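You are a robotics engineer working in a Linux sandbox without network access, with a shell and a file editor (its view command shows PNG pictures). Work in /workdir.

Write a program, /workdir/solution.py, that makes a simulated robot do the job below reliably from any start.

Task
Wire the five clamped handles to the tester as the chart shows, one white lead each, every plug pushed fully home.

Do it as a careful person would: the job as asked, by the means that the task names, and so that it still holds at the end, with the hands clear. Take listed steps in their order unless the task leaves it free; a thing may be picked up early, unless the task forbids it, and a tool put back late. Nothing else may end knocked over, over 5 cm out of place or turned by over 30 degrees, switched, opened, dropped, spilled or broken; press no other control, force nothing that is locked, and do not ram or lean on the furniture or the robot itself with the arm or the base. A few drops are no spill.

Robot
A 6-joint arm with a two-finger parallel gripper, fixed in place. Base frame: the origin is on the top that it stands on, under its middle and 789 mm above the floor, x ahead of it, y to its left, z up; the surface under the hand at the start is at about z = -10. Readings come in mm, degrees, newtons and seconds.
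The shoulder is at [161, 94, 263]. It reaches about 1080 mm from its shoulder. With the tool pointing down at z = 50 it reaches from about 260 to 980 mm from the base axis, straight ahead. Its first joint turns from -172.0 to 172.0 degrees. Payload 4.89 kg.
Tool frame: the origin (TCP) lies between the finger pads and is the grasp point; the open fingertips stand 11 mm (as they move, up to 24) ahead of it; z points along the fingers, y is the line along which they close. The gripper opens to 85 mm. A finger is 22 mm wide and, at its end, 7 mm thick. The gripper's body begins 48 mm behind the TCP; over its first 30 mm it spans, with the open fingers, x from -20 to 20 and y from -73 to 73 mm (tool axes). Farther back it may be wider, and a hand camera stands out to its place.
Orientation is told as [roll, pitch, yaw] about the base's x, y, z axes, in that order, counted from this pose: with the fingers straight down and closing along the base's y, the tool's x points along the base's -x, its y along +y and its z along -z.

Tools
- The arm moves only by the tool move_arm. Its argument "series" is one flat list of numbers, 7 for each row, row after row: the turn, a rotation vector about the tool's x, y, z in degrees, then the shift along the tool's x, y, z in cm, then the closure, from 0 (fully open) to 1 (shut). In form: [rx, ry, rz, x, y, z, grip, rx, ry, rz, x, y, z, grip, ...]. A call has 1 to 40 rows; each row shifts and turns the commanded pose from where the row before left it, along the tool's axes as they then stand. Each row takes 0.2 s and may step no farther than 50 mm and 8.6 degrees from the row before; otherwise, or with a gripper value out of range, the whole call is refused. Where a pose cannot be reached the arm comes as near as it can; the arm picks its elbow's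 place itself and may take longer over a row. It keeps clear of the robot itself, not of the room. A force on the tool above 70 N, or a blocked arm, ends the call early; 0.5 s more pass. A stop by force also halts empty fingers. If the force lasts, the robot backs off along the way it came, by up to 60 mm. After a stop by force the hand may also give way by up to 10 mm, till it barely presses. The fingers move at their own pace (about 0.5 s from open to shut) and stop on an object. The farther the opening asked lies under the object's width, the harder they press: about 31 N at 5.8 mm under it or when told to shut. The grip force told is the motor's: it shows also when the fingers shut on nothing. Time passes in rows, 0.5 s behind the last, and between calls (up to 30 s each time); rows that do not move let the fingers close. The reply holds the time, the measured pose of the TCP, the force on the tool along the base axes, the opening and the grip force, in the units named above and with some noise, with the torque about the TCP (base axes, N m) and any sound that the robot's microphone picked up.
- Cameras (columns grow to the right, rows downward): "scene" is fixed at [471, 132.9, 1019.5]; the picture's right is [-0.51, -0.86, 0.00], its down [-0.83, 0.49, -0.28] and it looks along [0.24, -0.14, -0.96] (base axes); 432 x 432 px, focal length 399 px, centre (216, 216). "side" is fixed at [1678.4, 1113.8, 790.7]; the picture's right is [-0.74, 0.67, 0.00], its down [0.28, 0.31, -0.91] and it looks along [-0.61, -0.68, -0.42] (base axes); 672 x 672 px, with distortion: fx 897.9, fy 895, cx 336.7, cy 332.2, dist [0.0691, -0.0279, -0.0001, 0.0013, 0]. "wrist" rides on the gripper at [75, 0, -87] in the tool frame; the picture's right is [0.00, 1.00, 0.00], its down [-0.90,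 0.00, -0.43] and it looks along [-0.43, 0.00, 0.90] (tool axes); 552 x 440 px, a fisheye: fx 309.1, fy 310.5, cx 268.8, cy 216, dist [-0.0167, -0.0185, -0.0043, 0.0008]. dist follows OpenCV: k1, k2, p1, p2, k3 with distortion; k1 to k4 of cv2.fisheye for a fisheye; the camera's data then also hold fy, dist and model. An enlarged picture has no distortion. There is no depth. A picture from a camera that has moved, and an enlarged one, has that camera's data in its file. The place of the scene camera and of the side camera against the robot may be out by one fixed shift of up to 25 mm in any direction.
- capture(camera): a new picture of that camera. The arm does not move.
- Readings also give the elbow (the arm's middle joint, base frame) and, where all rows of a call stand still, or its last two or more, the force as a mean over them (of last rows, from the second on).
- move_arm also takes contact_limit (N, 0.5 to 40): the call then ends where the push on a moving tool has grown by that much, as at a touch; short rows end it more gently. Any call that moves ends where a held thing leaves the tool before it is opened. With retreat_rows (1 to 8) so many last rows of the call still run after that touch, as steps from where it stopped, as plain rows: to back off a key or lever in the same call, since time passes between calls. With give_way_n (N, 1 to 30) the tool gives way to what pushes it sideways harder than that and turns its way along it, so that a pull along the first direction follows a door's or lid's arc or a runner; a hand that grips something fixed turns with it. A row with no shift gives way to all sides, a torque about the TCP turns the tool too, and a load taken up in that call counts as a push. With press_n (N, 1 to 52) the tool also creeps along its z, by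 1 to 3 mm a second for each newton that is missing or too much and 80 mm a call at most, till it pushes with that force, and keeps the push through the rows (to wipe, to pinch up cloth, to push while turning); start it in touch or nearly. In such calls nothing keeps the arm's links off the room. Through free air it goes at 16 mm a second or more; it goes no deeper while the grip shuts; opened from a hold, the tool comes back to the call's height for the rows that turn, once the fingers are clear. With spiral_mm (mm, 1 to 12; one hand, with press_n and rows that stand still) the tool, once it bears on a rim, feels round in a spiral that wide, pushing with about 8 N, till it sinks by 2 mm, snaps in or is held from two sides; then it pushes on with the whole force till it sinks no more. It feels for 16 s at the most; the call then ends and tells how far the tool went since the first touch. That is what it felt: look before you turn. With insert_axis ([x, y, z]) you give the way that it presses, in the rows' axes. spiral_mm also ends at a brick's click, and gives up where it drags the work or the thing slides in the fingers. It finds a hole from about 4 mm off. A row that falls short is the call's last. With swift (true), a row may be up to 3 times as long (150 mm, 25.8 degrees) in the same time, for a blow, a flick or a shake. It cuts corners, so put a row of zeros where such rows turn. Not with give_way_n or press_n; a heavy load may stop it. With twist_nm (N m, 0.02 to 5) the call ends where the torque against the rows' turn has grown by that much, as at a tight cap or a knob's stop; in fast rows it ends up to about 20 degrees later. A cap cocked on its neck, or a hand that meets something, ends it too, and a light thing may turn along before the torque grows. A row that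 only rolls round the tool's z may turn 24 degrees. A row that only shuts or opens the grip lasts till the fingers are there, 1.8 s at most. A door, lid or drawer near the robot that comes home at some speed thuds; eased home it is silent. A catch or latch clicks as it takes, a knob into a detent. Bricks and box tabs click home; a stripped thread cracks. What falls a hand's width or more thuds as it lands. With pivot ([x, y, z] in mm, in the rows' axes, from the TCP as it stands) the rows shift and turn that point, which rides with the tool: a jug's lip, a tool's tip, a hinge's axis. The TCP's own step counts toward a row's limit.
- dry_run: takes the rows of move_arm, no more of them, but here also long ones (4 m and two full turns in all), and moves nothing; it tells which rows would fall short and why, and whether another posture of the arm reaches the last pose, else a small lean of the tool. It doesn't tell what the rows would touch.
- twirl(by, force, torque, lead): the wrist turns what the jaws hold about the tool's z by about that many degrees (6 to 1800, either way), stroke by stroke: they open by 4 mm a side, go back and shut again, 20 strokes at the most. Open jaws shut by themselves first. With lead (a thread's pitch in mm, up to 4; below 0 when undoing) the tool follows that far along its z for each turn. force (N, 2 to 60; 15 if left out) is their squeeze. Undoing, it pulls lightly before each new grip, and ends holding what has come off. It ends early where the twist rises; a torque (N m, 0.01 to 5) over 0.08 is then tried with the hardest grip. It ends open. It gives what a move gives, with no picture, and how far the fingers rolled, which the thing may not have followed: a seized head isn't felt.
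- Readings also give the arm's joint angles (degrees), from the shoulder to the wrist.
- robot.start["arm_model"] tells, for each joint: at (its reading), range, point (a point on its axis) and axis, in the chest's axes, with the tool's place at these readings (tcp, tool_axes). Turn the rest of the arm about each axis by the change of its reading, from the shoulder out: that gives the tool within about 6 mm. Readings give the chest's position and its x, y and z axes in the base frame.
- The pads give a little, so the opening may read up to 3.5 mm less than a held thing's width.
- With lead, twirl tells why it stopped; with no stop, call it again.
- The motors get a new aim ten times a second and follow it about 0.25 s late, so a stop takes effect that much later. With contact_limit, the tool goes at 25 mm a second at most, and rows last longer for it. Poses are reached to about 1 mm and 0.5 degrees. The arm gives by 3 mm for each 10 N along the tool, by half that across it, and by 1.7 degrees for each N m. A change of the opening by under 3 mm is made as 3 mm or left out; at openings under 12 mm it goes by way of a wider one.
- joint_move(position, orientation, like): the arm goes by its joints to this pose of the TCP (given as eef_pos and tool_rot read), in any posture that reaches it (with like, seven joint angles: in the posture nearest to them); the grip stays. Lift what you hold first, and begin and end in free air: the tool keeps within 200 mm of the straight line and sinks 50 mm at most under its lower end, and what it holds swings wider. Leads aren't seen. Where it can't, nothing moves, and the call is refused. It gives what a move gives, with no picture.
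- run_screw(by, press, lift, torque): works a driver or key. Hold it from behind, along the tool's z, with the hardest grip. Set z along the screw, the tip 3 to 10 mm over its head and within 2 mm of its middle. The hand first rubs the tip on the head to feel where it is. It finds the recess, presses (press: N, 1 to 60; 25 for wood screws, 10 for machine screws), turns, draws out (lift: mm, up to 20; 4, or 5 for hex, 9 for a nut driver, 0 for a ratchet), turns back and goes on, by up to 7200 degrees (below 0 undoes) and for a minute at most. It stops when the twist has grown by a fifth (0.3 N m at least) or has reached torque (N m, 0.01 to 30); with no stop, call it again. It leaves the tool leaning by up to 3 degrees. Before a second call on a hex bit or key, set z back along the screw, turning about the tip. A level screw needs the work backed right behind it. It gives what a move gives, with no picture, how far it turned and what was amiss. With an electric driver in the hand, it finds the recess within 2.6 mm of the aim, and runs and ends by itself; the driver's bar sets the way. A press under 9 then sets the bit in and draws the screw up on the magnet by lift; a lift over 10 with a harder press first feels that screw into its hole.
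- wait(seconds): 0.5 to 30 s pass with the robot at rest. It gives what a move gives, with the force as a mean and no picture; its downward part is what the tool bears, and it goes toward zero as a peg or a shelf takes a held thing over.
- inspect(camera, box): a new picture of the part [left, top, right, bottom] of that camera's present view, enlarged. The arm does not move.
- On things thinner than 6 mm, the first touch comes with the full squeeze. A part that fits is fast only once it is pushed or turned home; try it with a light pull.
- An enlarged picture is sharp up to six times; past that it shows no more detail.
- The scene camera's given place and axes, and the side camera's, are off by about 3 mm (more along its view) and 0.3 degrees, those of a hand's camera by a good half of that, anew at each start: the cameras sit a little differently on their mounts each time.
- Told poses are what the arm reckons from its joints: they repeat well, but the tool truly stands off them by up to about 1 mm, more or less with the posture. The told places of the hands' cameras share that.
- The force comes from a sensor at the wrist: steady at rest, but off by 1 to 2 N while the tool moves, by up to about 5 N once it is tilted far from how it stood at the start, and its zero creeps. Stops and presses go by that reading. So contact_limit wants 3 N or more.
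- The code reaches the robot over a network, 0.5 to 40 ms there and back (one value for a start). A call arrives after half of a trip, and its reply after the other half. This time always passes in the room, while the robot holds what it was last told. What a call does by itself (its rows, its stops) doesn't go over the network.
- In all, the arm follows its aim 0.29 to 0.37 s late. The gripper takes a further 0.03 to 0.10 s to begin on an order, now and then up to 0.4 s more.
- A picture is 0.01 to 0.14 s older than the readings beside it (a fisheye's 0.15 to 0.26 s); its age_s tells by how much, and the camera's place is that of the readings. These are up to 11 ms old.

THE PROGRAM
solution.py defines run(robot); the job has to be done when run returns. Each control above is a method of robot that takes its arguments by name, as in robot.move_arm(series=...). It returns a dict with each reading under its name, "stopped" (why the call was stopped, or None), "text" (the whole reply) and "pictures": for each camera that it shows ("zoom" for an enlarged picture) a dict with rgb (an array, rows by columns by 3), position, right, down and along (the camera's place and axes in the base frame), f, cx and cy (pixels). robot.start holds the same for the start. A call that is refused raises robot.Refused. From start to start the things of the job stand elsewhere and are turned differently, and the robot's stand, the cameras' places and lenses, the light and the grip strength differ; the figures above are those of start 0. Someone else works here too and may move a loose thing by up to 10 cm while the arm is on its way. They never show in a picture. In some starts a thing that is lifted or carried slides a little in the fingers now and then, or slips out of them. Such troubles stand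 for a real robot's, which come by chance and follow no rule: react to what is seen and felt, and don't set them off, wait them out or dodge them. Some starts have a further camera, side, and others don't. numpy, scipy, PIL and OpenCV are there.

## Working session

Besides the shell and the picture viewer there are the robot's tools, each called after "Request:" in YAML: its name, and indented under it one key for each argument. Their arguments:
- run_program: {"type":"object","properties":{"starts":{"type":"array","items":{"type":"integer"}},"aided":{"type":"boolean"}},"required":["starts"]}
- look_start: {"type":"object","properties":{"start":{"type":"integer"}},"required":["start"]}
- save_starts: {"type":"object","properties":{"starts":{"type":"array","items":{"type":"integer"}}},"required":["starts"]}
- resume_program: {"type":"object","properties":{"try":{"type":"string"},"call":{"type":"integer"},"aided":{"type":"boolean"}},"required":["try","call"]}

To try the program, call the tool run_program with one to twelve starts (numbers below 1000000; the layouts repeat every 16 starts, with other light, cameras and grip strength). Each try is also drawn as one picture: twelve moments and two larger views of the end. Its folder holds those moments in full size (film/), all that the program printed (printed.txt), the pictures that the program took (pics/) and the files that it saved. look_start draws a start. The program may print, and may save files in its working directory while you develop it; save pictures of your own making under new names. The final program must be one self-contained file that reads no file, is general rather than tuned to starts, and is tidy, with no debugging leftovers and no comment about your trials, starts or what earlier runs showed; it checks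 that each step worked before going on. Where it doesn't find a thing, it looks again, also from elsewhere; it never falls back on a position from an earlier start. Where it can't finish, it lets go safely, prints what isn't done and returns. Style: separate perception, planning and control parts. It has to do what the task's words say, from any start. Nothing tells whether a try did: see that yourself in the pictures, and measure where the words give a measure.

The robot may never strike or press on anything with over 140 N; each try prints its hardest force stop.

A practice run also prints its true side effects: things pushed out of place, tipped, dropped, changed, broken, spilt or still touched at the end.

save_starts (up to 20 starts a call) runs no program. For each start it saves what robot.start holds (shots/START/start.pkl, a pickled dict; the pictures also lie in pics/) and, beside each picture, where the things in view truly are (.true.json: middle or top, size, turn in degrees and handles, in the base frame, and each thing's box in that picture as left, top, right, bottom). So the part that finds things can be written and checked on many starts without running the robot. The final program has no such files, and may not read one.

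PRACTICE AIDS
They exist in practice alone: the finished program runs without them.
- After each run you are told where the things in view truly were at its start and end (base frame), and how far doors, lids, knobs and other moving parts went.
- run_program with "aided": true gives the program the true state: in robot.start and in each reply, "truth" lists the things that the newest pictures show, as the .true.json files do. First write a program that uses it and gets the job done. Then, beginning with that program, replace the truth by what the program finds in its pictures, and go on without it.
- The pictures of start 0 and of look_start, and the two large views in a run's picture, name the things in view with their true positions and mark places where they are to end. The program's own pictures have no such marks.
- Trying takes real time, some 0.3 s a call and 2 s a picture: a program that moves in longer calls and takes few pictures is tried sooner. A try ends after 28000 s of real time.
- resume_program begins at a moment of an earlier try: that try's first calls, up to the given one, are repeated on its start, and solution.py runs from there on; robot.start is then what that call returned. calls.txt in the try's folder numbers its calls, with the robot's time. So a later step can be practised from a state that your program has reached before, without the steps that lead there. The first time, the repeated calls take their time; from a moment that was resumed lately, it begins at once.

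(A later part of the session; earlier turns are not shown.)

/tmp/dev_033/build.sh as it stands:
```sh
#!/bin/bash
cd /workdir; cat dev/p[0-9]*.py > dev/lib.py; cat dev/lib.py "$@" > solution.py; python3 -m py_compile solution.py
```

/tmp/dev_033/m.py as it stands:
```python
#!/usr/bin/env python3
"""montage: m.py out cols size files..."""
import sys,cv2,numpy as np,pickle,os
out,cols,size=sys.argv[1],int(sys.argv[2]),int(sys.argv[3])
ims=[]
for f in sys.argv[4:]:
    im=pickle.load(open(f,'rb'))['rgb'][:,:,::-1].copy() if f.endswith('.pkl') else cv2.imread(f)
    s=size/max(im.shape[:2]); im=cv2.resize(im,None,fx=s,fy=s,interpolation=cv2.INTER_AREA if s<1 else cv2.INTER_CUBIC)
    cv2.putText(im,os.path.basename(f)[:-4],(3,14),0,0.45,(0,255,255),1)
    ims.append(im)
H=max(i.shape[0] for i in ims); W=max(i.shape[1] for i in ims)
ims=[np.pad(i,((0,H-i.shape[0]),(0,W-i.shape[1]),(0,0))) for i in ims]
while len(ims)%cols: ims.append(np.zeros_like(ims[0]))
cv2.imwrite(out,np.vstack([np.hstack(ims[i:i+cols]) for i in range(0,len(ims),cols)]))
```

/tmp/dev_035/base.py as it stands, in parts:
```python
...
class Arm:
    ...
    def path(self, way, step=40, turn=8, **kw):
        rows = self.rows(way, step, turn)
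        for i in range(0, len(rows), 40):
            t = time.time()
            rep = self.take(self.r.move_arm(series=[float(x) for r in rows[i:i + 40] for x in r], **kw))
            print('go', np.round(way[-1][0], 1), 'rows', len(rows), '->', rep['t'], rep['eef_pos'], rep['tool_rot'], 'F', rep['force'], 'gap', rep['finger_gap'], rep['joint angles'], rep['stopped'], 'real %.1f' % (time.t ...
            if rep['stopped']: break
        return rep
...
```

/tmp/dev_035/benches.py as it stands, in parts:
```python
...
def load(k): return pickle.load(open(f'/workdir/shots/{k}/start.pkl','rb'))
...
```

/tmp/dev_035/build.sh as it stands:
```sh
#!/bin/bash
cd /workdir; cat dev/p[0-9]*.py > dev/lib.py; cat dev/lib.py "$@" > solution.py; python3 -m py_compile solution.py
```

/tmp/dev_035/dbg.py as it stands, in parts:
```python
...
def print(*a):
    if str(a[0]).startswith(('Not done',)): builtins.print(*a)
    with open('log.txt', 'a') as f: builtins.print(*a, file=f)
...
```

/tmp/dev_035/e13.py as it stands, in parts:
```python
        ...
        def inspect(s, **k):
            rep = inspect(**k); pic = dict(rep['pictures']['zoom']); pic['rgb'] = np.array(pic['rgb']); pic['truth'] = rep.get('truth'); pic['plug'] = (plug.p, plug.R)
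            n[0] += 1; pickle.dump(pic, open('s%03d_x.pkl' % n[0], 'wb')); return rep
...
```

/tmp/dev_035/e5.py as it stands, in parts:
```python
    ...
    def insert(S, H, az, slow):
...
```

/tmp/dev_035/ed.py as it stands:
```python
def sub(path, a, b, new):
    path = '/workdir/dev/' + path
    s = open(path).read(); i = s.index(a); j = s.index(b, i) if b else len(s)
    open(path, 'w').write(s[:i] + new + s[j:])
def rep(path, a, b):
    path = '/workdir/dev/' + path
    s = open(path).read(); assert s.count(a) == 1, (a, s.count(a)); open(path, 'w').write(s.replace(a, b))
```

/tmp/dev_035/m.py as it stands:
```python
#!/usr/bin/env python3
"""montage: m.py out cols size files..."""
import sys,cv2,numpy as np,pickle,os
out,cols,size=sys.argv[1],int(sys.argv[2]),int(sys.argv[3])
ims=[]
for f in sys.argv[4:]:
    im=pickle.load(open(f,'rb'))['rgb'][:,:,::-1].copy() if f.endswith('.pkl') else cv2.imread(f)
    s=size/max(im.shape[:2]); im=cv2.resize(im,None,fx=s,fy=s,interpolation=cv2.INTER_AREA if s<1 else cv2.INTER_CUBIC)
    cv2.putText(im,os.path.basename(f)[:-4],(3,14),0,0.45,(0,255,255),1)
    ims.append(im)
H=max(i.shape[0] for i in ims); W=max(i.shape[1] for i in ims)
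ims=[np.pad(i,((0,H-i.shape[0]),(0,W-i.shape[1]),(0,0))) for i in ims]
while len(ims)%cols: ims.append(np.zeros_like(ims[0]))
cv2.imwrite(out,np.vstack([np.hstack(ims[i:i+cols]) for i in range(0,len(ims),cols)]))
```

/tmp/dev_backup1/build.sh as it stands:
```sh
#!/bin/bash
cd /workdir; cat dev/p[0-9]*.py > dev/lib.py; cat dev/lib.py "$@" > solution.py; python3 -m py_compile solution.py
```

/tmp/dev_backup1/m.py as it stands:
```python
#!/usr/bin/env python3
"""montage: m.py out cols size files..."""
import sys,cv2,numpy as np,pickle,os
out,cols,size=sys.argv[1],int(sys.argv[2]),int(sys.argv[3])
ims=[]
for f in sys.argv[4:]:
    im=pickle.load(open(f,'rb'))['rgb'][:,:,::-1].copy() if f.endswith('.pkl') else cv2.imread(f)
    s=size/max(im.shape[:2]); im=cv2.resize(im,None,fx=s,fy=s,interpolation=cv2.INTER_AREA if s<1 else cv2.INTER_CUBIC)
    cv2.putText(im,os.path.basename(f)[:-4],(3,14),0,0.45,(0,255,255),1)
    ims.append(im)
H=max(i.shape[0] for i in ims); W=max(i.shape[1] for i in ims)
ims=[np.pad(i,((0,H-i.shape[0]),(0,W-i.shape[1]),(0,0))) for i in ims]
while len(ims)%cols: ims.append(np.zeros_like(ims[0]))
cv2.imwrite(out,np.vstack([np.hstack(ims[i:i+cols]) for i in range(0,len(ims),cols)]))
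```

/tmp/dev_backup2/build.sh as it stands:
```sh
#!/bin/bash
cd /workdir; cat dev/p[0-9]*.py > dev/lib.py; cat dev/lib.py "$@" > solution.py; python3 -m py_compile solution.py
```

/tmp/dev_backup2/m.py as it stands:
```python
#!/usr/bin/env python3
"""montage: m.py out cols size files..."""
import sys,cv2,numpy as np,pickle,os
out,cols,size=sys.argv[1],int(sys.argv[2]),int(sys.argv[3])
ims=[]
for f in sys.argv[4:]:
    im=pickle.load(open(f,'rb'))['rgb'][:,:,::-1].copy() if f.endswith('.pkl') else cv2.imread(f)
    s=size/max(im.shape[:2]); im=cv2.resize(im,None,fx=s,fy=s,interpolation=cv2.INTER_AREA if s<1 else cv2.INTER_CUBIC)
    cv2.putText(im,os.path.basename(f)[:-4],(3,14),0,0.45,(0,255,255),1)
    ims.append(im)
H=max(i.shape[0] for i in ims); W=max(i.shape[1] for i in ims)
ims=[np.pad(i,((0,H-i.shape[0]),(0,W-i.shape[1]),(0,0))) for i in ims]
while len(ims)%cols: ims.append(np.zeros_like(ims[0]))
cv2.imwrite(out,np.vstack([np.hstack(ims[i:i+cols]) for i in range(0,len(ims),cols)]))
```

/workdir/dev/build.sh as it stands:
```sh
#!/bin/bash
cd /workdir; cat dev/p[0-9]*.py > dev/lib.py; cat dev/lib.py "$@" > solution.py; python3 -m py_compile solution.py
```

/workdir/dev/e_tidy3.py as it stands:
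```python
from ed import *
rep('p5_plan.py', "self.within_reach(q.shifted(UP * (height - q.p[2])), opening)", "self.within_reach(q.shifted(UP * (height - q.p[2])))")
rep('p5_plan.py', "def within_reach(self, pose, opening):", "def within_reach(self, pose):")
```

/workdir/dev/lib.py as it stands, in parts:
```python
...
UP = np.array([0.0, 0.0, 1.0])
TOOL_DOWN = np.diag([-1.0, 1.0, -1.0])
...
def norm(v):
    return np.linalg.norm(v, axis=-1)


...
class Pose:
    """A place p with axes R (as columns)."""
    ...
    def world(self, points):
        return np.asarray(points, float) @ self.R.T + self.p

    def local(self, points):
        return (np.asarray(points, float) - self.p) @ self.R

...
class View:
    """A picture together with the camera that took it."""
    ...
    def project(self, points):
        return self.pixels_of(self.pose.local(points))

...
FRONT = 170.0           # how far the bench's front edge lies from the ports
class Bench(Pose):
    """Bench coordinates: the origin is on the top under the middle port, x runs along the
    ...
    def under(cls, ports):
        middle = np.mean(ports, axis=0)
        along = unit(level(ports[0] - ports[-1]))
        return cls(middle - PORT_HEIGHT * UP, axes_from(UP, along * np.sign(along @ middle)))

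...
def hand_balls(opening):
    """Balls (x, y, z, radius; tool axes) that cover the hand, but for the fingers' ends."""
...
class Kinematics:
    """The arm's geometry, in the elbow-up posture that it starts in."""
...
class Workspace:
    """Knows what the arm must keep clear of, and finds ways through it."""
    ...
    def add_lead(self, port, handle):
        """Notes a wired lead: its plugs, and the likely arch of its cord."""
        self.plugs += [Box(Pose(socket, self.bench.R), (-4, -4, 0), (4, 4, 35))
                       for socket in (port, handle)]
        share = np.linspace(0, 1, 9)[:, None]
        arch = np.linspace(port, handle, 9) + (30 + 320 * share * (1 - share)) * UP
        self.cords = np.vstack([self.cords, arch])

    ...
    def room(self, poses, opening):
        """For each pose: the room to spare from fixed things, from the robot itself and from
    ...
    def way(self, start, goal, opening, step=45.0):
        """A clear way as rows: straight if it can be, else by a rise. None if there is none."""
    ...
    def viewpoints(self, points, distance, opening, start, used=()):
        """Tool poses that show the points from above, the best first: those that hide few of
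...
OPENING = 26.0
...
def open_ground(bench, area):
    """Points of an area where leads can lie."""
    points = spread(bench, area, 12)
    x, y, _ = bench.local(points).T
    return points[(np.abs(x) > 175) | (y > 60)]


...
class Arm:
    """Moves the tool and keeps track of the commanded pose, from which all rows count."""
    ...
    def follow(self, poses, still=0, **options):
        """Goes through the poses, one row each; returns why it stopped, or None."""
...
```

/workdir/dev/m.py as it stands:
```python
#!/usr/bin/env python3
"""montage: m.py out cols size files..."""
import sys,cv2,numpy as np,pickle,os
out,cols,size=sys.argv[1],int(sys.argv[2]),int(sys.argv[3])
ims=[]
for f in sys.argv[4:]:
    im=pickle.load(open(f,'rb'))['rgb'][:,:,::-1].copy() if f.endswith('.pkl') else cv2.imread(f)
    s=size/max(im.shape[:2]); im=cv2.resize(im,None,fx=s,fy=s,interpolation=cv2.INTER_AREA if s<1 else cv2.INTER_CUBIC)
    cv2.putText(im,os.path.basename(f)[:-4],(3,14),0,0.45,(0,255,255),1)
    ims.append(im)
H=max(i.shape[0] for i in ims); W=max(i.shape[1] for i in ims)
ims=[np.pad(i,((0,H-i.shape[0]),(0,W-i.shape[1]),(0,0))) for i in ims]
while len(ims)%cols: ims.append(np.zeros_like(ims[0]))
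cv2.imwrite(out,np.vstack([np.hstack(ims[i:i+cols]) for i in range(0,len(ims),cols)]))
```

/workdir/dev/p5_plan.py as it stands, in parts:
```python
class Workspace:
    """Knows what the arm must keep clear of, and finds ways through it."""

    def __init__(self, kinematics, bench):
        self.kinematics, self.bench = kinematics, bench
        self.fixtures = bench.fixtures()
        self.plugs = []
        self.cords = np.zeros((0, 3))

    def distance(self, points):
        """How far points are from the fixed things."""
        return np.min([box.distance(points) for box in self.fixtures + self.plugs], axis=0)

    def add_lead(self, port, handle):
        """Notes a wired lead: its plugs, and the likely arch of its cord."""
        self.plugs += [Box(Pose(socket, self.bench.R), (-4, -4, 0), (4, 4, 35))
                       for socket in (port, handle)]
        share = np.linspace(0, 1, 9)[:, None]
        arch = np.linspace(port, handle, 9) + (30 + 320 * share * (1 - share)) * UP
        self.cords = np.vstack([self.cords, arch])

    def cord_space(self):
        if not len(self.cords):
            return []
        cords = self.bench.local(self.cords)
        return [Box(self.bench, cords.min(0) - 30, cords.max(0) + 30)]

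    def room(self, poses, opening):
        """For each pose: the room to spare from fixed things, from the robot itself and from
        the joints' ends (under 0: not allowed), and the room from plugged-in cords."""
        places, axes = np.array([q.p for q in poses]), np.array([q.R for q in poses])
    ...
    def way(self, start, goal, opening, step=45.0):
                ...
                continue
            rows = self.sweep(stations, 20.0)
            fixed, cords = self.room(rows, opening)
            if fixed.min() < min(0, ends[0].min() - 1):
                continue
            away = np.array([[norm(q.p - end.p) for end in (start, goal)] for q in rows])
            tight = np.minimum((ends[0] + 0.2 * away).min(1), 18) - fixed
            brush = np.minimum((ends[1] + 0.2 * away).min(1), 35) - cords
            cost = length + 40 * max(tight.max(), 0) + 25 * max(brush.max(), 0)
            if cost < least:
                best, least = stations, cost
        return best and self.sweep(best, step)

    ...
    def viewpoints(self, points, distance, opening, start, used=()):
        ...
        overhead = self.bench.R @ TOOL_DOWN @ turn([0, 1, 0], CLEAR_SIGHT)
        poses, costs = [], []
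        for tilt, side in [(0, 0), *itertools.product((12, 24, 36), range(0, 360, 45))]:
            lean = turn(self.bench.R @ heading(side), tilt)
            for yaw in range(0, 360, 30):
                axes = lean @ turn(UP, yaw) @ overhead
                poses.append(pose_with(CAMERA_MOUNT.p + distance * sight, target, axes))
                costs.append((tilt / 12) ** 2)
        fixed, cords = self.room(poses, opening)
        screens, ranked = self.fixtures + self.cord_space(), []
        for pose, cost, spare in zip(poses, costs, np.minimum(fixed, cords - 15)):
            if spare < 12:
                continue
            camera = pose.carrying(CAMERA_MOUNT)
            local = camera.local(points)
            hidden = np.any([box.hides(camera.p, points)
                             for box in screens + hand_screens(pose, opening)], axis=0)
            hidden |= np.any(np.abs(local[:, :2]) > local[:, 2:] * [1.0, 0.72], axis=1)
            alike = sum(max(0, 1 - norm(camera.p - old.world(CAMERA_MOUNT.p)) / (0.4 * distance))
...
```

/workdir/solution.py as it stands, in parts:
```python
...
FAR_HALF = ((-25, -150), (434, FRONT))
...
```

View /workdir/v/a.png

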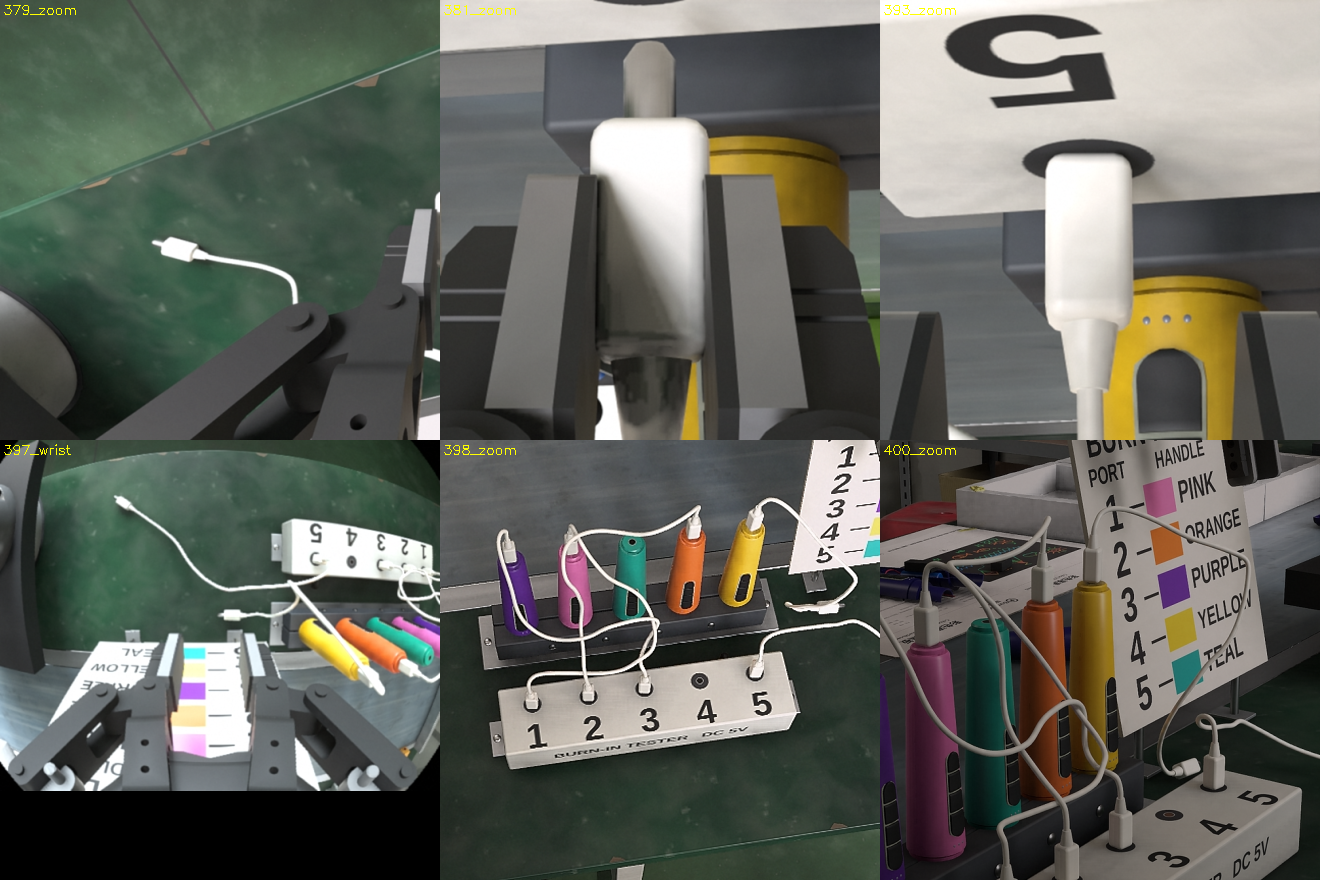

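```bash
cd /workdir && cat > dev/x3a.py <<'EOF'


def run(robot):
    np.set_printoptions(precision=1, suppress=True)
    robot.start.setdefault('pictures', {})
    r = robot.wait(seconds=0.5)
    w = robot.capture(camera='wrist')
    import pickle
    st = dict(r); st['pictures'] = w['pictures']; st['arm_model'] = MODEL
    class R:
        start = st; Refused = robot.Refused; move_arm = robot.move_arm; inspect = robot.inspect
    arm = Arm(R); arm.opening = OPENING
    ports = np.linspace([788., -44, 49.6], [548, -52, 49.6], 5); handles = np.array([[732., -148, 181], [611, -152, 181], [791, -146, 181], [551, -154, 181]])
    space = Workspace(Kinematics(KIN), Bench.under(ports)); bench = space.bench
    for p, h in zip(ports, handles): space.add_lead(p, h)
    area = ((-500, -115), (-20, FRONT))
    goal = space.viewpoints(open_ground(bench, area), 400, OPENING, arm.aim, [])[0]
    rows = space.way(arm.aim, goal, OPENING)
    v = View(robot.capture(camera='side')['pictures']['side']); u, w = v.project(np.array([560., -50, 170])); h = 100
    def look():
        robot.inspect(camera='side', box=[int(u - h), int(w - h), int(u + h), int(w + h)]); robot.capture(camera='wrist')
    look()
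    print(bench.local(arm.aim.p), space.room([arm.aim], OPENING))
    for i, q in enumerate(rows):
        print(i, bench.local(q.p), q.R[:, 2] @ bench.R, q.R[:, 0] @ bench.R, np.ravel(space.room([q], OPENING)))
    for i, q in enumerate(rows[:8]):
        s = arm.follow([q]); look(); print(i, s, arm.force)
        if s: break
EOF
python3 - <<'EOF'
import pickle,glob
s=pickle.load(open('/workdir/runs/034_start74/start.pkl','rb'))
import numpy as np
m={k:(np.array(v).tolist()) for k,v in s['arm_model'].items()}
open('/workdir/dev/x3a.py','a').write('\nMODEL=%r\nKIN={"arm_model":MODEL,"chest position":%r}\n'%(m,list(s['chest position'])))
EOF
dev/build.sh dev/x3a.py
```

```text
(no output)
```

Request:
resume_program:
  try: "035_start84"
  call: 350

```text
start 84: the program ran to its end; ended at 741 s after 29 calls; force stops 1, the hardest at 89 N; side effects: bi lead2 is still touched; bi lead2 b does not stay where it was left; picture: runs/037_start84/film.png
truly, at the start (base frame, mm): white lead middle [1044.0, -82.0, 3.0]; white plug middle [1075.0, 23.0, 6.0], turned 172.0 degrees; white plug middle [1036.0, 24.0, 6.0], turned 174.0 degrees; white lead middle [1002.0, -67.0, 3.0]; white plug middle [994.0, 40.0, 6.0], turned -170.0 degrees; white plug middle [956.0, 30.0, 6.0], turned -164.0 degrees; white lead middle [849.0, -47.0, 3.0]; white plug middle [867.0, 29.0, 6.0], turned 135.0 degrees; white plug middle [866.0, 59.0, 6.0], turned 130.0 degrees; white lead middle [416.0, -65.0, 2.0]; white plug middle [457.0, -8.0, 6.0], turned -131.0 degrees; white plug middle [407.0, 59.0, 6.0], turned -171.0 degrees; white lead middle [351.0, -205.0, 2.0]; white plug middle [430.0, -146.0, 6.0], turned 104.0 degrees; white plug middle [331.0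, -85.0, 6.0], turned -180.0 degrees; finished handle number eleven middle [216.0, -379.0, 17.0], turned 34.0 degrees
truly, at the end (base frame, mm): white lead middle [424.0, -62.0, 46.0]; white plug middle [274.0, 26.0, 6.0], turned 52.0 degrees; white plug middle [548.0, -52.0, 62.0], turned 171.0 degrees; white lead middle [507.0, -102.0, 184.0]; white plug middle [550.0, -153.0, 193.0], turned 112.0 degrees; white plug middle [606.0, -50.0, 63.0], turned 172.0 degrees; white lead middle [734.0, -92.0, 153.0]; white plug middle [791.0, -146.0, 193.0], turned 92.0 degrees; white plug middle [668.0, -48.0, 62.0], turned 171.0 degrees; white lead middle [701.0, -107.0, 193.0]; white plug middle [611.0, -152.0, 193.0], turned -178.0 degrees; white plug middle [728.0, -46.0, 62.0], turned 172.0 degrees; white lead middle [710.0, -84.0, 143.0]; white plug middle [732.0, -148.0, 193.0], turned 3.0 degrees; white plug middle [788.0, -44.0, 62.0], turned 172.0 degrees; finished handle number eleven middle [216.0, -379.0, 17.0], turned 34.0 degrees
[-106.5   79.   112.2] (array([51.9]), array([74.2]))
0 [-128.3   61.   132. ] [-0.1 -0.6 -0.8] [ 0.1  0.8 -0.6] [66.5 69.6]
1 [-150.    43.1  151.8] [-0.1 -0.5 -0.8] [ 0.1  0.8 -0.5] [85.7 74.1]
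2 [-171.7   25.1  171.7] [-0.1 -0.4 -0.9] [ 0.   0.9 -0.4] [77.5 75.5]
3 [-193.5    7.2  191.5] [-0.1 -0.3 -1. ] [ 0.   1.  -0.3] [70.  75.7]
4 [-215.2  -10.8  211.3] [-0.1 -0.2 -1. ] [ 0.   1.  -0.2] [66.4 79.7]
5 [-236.9  -28.7  231.1] [-0. -0. -1.] [ 0.  1. -0.] [66.8 91.5]
6 [-258.7  -46.7  250.9] [-0.   0.1 -1. ] [0.  1.  0.1] [ 70.9 111.9]
7 [-280.4  -64.7  270.8] [-0.   0.2 -1. ] [0.  1.  0.2] [ 67.8 137.9]
8 [-302.1  -82.6  290.6] [ 0.   0.3 -0.9] [-0.   0.9  0.3] [ 44.2 166.1]
0 None [-0.8 -1.6 -0.9]
1 None [-0.3 -1.4 -1.1]
2 None [-0.3 -0.7 -0.7]
3 None [ 0.2 -0.5 -0.7]
4 None [ 0.6  0.1 -0.6]
5 None [ 6.7  1.6 -4.4]
6 None [ 31.    8.1 -21.9]
7 stopped in row 1: the force on the tool passed its limit at 89 N (the readings are from after the stop); the commanded pose is now the measured one [ 24.4   8.6 -19.4]
```

```bash
cd /workdir && R=runs/037_start84/pics; Z=($(ls $R/*zoom.png | tail -9)); W=($(ls $R/*wrist.png | tail -9)); python3 dev/m.py v/a.png 4 380 ${Z[0]} ${Z[1]} ${Z[2]} ${Z[3]} ${Z[4]} ${Z[6]} ${W[0]} ${W[6]}
```

```text
(no output)
```

View /workdir/v/a.png

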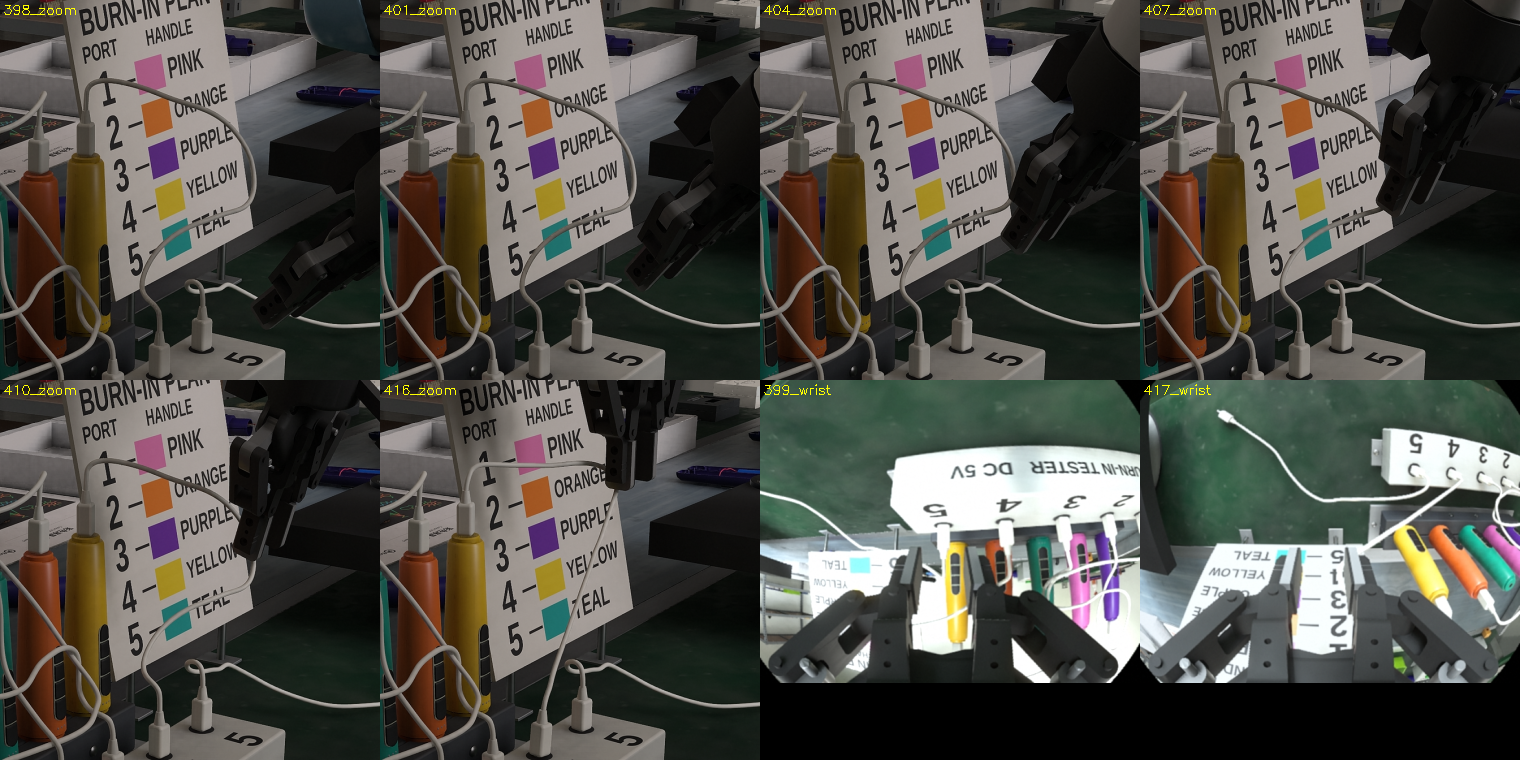

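```bash
cd /workdir; dev/build.sh; cat > /tmp/w1.py <<'EOF'
import sys,glob,pickle,re,os,time
sys.path.insert(0,'/workdir/dev')
import numpy as np
from lib import *
np.set_printoptions(precision=0,suppress=True,linewidth=200)
def cases(run):
    st=pickle.load(open(run+'/start.pkl','rb')); ports,handles,_,_=pickle.load(open(run+'/rig.pkl','rb'))
    poses={}
    for l in open(run+'/poses.txt'):
        x=[float(v) for v in re.findall(r'-?\d+\.?\d*',l)]
        poses[int(x[0])]=Pose(np.array(x[1:4]),Rotation.from_euler('xyz',x[4:7],degrees=True).as_matrix()@TOOL_DOWN)
    done=[int(m) for m in re.findall(r'><wire @(\d+)',open(run+'/log.txt').read())]
    ks=sorted(poses)
    for a,n in zip(ks,ks[1:]):
        f=glob.glob(run+'/s%03d_wrist_*.pkl'%(n+1))
        kind=f and f[0].split('wrist_')[1][:-4]
        if n==ks[-1]: kind='park'
        if kind in('look_over','pick','park'):
            space=Workspace(Kinematics(st),Bench.under(ports)); k=sum(d<n for d in done)
            for p,h in list(zip(ports,handles))[:k]: space.add_lead(p,h)
            if k: yield kind,n,k,space,poses[a],poses[n],ports[:k],handles[:k]
def depth(rows,ports,handles):
    hb=np.vstack([hand_balls(26),[[0,16,20,8],[0,-16,20,8]]]); P=np.array([q.world(hb[:,:3]) for q in rows])
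    d=[280-(norm(P-p-58*UP)+norm(P-h-58*UP))+1.6*hb[:,3] for p,h in zip(ports,handles)]
    return np.max(d,axis=(0,2))/1.6
if __name__=='__main__':
    out=[]
    for run in sys.argv[1:]:
        for kind,n,k,space,a,b,ports,handles in cases(run):
            t=time.process_time(); rows=space.way(a,b,26.0,15.0); t=time.process_time()-t
            if rows is None: print('NONE',run,n); continue
            d=depth([a]+rows,ports,handles); i=d.argmax(); L=sum(norm(p.p-q.p) for p,q in zip([a]+rows,rows))
            inside=sum(norm(p.p-q.p) for p,q,x in zip([a]+rows,rows,d[1:]) if x>10)
            out.append((d.max()-max(d[0],d[-1],0),inside,L,t))
            if d.max()-max(d[0],d[-1],0)>5 or inside>110: print(run[-2:],kind,n,k,space.bench.local(a.p),space.bench.local(b.p),'ends %.0f %.0f max %.0f at'%(d[0],d[-1],d.max()),space.bench.local(([a]+rows)[i].p),'in %.0f len %.0f'%(inside,L))
    out=np.array(out); print(len(out),'deeper:',(out[:,0]>5).sum(),'inside %.0f len %.0f cpu %.2f'%tuple(out[:,1:].mean(0)))
EOF
python3 /tmp/w1.py runs/033_start6[4-8]
```

```text
64 look_over 103 1 [  60. -189.  239.] [248. 132. 300.] ends 3 -157 max 28 at [ 105. -112.  292.] in 134 len 424
64 look_over 141 1 [ 73.  86. 106.] [-135.    6.  311.] ends -4 -141 max 6 at [ 43.  74. 135.] in 0 len 302
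64 look_over 170 2 [ -59. -181.  241.] [251. 130. 305.] ends -3 -160 max 32 at [ 44. -77. 295.] in 161 len 488
64 look_over 257 3 [ 121. -187.  239.] [250. 132. 300.] ends 1 -158 max 7 at [ 149. -118.  292.] in 0 len 395
64 look_over 348 4 [ -92. -181.  241.] [251. 129. 306.] ends 12 -159 max 27 at [ 41. -61. 296.] in 179 len 511
64 look_over 404 4 [-106.   81.  111.] [-303.  -83.  290.] ends -1 -105 max 24 at [-162.   34.  162.] in 149 len 313
64 park 433 5 [  -1. -185.  241.] [-150.  112.  397.] ends -7 -164 max 34 at [ -37. -114.  278.] in 146 len 367
65 look_over 141 1 [  60. -185.  242.] [248. 132. 300.] ends 5 -157 max 31 at [ 105. -109.  292.] in 133 len 416
65 look_over 209 1 [ 73.  79. 112.] [-135.    5.  310.] ends 2 -141 max 9 at [ 42.  68. 142.] in 0 len 297
65 look_over 242 2 [ -60. -189.  239.] [247. 134. 298.] ends -8 -157 max 32 at [ 42. -81. 293.] in 134 len 497
65 look_over 334 3 [ 104. -187.  238.] [247. 132. 296.] ends 8 -154 max 15 at [ 140. -107.  291.] in 73 len 402
65 look_over 432 4 [ -91. -181.  241.] [249. 133. 300.] ends 11 -158 max 30 at [ 40. -61. 294.] in 193 len 512
65 park 520 5 [   1. -186.  241.] [-148.  113.  396.] ends -7 -163 max 33 at [ -29. -126.  272.] in 133 len 368
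66 look_over 103 1 [  60. -186.  240.] [228.  88. 310.] ends 7 -117 max 26 at [ 106. -111.  296.] in 117 len 372
66 look_over 174 1 [ 72.  75. 115.] [-136.    4.  308.] ends 5 -140 max 10 at [ 41.  65. 144.] in 29 len 293
66 look_over 206 2 [ -61. -183.  242.] [229.  87. 310.] ends -6 -117 max 31 at [ 46. -83. 297.] in 132 len 444
66 look_over 263 2 [ 13.  75. 112.] [-196.   -3.  311.] ends -4 -109 max 8 at [-29.  60. 152.] in 0 len 299
66 look_over 311 3 [ 119. -186.  242.] [230.  86. 311.] ends 1 -118 max 8 at [ 147. -118.  295.] in 0 len 343
66 look_over 398 4 [-105. -187.  239.] [228.  89. 309.] ends 8 -117 max 25 at [ 44. -63. 298.] in 149 len 484
66 pick 424 4 [-53. 107.  98.] [-57. 109.  54.] ends -25 2 max 28 at [-54. 108.  84.] in 34 len 44
66 park 498 5 [  -0. -187.  240.] [-151.  110.  399.] ends -7 -164 max 33 at [ -30. -128.  271.] in 133 len 369
67 look_over 121 1 [  58. -186.  242.] [246. 133. 297.] ends 4 -154 max 33 at [ 103. -109.  292.] in 133 len 419
67 look_over 163 1 [ 74.  83. 110.] [-135.    6.  311.] ends 1 -141 max 9 at [ 44.  72. 139.] in 0 len 300
67 look_over 227 2 [ -60. -188.  239.] [250. 129. 302.] ends -9 -157 max 33 at [ 43. -82. 294.] in 163 len 495
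67 look_over 304 3 [ 120. -186.  239.] [244. 135. 295.] ends 1 -153 max 23 at [ 123. -113.  291.] in 102 len 407
67 look_over 414 4 [ -91. -181.  241.] [247. 134. 297.] ends 11 -157 max 31 at [ 39. -59. 293.] in 208 len 511
67 pick 437 4 [-51. 124. 109.] [-48. 111.  53.] ends 29 24 max 44 at [-50. 119.  88.] in 51 len 58
67 park 509 5 [  -1. -187.  241.] [-150.  110.  400.] ends -8 -165 max 32 at [ -31. -128.  273.] in 133 len 369
68 look_over 112 1 [  60. -191.  237.] [251. 130. 301.] ends 2 -158 max 28 at [ 106. -114.  293.] in 134 len 426
68 look_over 165 1 [ 74.  85. 109.] [-135.    5.  311.] ends -1 -141 max 7 at [ 44.  74. 137.] in 0 len 301
68 look_over 199 2 [ -61. -186.  241.] [248. 133. 301.] ends -7 -158 max 32 at [ 42. -80. 294.] in 148 len 493
68 pick 230 2 [-278.  -16.  312.] [60. 89. 58.] ends -191 30 max 33 at [38. 82. 75.] in 203 len 436
68 look_over 316 3 [ 120. -190.  236.] [248. 133. 294.] ends -0 -155 max 21 at [ 131. -102.  291.] in 102 len 412
68 look_over 415 4 [ -91. -182.  241.] [249. 132. 305.] ends 10 -160 max 28 at [ 40. -61. 296.] in 178 len 512
68 look_over 471 4 [-106.   83.  110.] [-303.  -85.  286.] ends -3 -103 max 23 at [-162.   35.  160.] in 149 len 313
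68 park 502 5 [   1. -185.  242.] [-150.  110.  399.] ends -9 -165 max 32 at [ -29. -126.  274.] in 132 len 367
115 deeper: 35 inside 35 len 284 cpu 0.07
```

```bash
cd /workdir && cat > dev/e_tmp.py <<'EOF'
from ed import *
rep('p5_plan.py', """class Workspace:
    \"\"\"Knows what the arm must keep clear of, and finds ways through it.\"\"\"

""", """class Workspace:
    \"\"\"Knows what the arm must keep clear of, and finds ways through it.\"\"\"

    STUB = 58.0         # a wired cord stands upright to this height over its sockets
    LOOP = 320.0        # and what lies between those points is no longer than this

""")
rep('p5_plan.py', """        self.cords = np.zeros((0, 3))

""", """        self.cords = np.zeros((0, 3))
        self.stubs = np.zeros((0, 2, 3))

""")
rep('p5_plan.py', """        self.cords = np.vstack([self.cords, arch])

""", """        self.cords = np.vstack([self.cords, arch])
        self.stubs = np.vstack([self.stubs, [[port, handle]] + self.STUB * UP])

    def among_loops(self, poses, opening):
        \"\"\"For each pose: how deep the hand is in the space that a wired cord can bulge into.\"\"\"
        balls = hand_balls(opening)
        hand = np.array([pose.world(balls[:, :3]) for pose in poses])
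        detour = norm(hand[:, :, None, None] - self.stubs).sum(-1)
        return np.max((self.LOOP - detour) / 1.6 + balls[:, 3:], axis=(1, 2), initial=0)

""")
rep('p5_plan.py', """            cost = length + 40 * max(tight.max(), 0) + 25 * max(brush.max(), 0)
""", """            strides = norm(np.diff([q.p for q in [start] + rows], axis=0))
            cost = (length + 40 * max(tight.max(), 0) + 25 * max(brush.max(), 0)
                    + strides @ (self.among_loops(rows, opening) / 18) ** 2)
""")
EOF
cd dev && python3 e_tmp.py && cd .. && dev/build.sh && python3 /tmp/w1.py runs/033_start6[4-8]
```

```text
66 pick 424 4 [-53. 107.  98.] [-57. 109.  54.] ends -25 2 max 17 at [-56. 108.  65.] in 13 len 44
67 pick 437 4 [-51. 124. 109.] [-48. 111.  53.] ends 29 24 max 38 at [-50. 127.  91.] in 47 len 63
115 deeper: 2 inside 3 len 311 cpu 0.10
```

```bash
cd /workdir && python3 /tmp/w1.py runs/033_start69 runs/033_start7* ; cat > /tmp/w2.py <<'EOF'
import sys; sys.path.insert(0,'/tmp')
from w1 import *
import collections
S=collections.defaultdict(list)
for run in sys.argv[1:]:
    st=pickle.load(open(run+'/start.pkl','rb')); ports,handles,_,_=pickle.load(open(run+'/rig.pkl','rb'))
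    log=open(run+'/log.txt').read(); poses={}
    for l in open(run+'/poses.txt'):
        x=[float(v) for v in re.findall(r'-?\d+\.?\d*',l)]
        poses[int(x[0])]=Pose(np.array(x[1:4]),Rotation.from_euler('xyz',x[4:7],degrees=True).as_matrix()@TOOL_DOWN)
    done=[int(m) for m in re.findall(r'><wire @(\d+)',log)]
    B=Bench.under(ports)
    for kind,n in re.findall(r'<(close_on|lay_out|put_down|look_over) @(\d+)',log):
        n=int(n); n=max(m for m in poses if m<=n); k=sum(d<n for d in done)
        if k: S[kind,k].append(depth([poses[n]],ports[:k],handles[:k])[0])
for k in sorted(S): print(k,len(S[k]),np.percentile(S[k],[50,75,90,100]))
EOF
python3 /tmp/w2.py runs/033_start*
```

```text
75 pick 201 2 [ 73. 121. 100.] [62. 97. 55.] ends 17 26 max 50 at [ 71. 123.  94.] in 23 len 65
75 pick 217 2 [ 82. 120.  99.] [ 54. 126.  54.] ends 13 29 max 36 at [ 69. 128.  79.] in 55 len 55
166 deeper: 2 inside 3 len 315 cpu 0.10
('close_on', 1) 37 [-99. -54. -18.   2.]
('close_on', 2) 37 [-42.  -4.  12.  33.]
('close_on', 3) 35 [-71. -35. -21.   7.]
('close_on', 4) 37 [-58. -29.  -6.   7.]
('lay_out', 1) 21 [-64. -25. -22. -18.]
('lay_out', 2) 21 [-68. -33. -28. -18.]
('lay_out', 3) 23 [-76. -36. -29. -24.]
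('lay_out', 4) 24 [-55. -29. -22.  -9.]
('look_over', 1) 38 [-157. -141. -140.   -9.]
('look_over', 2) 28 [-154. -109. -108. -107.]
('look_over', 3) 24 [-158. -157. -154. -118.]
('look_over', 4) 26 [-157. -108. -104.  -10.]
('put_down', 1) 12 [-0. 13. 18. 42.]
('put_down', 2) 12 [17. 19. 23. 35.]
('put_down', 3) 11 [34. 42. 45. 47.]
('put_down', 4) 12 [27. 34. 35. 52.]
```

```bash
cd /workdir && cat > dev/e_tmp.py <<'EOF'
from ed import *
rep('p5_plan.py', """        fixed, cords = self.room(poses, opening)
        screens, ranked""", """        fixed, cords = self.room(poses, opening)
        costs = np.array(costs) + self.among_loops(poses, opening) / 10
        screens, ranked""")
EOF
cd dev && python3 e_tmp.py && cd .. && dev/build.sh && python3 - <<'EOF'
import sys; sys.path.insert(0,'/tmp')
from w1 import *
for i,(kind,n,k,space,a,b,ports,handles) in enumerate(cases('runs/033_start64')):
    if i%6==0:
        v=space.viewpoints(open_ground(space.bench,FAR_HALF),400,26.,a)[0]; print(k,space.bench.local(v.p))
s=Workspace(space.kinematics,space.bench); print(s.among_loops([a,b],26.), len(s.way(a,b,26.)), len(s.viewpoints(open_ground(s.bench,FAR_HALF),400,26.,a)))
EOF
awk 'length>100' solution.py | wc -l; cp solution.py /tmp/final_b.py
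```

```text
1 [248. 132. 300.]
2 [248. 132. 300.]
3 [248. 132. 300.]
4 [229. -23. 311.]
[0. 0.] 10 126
0
```

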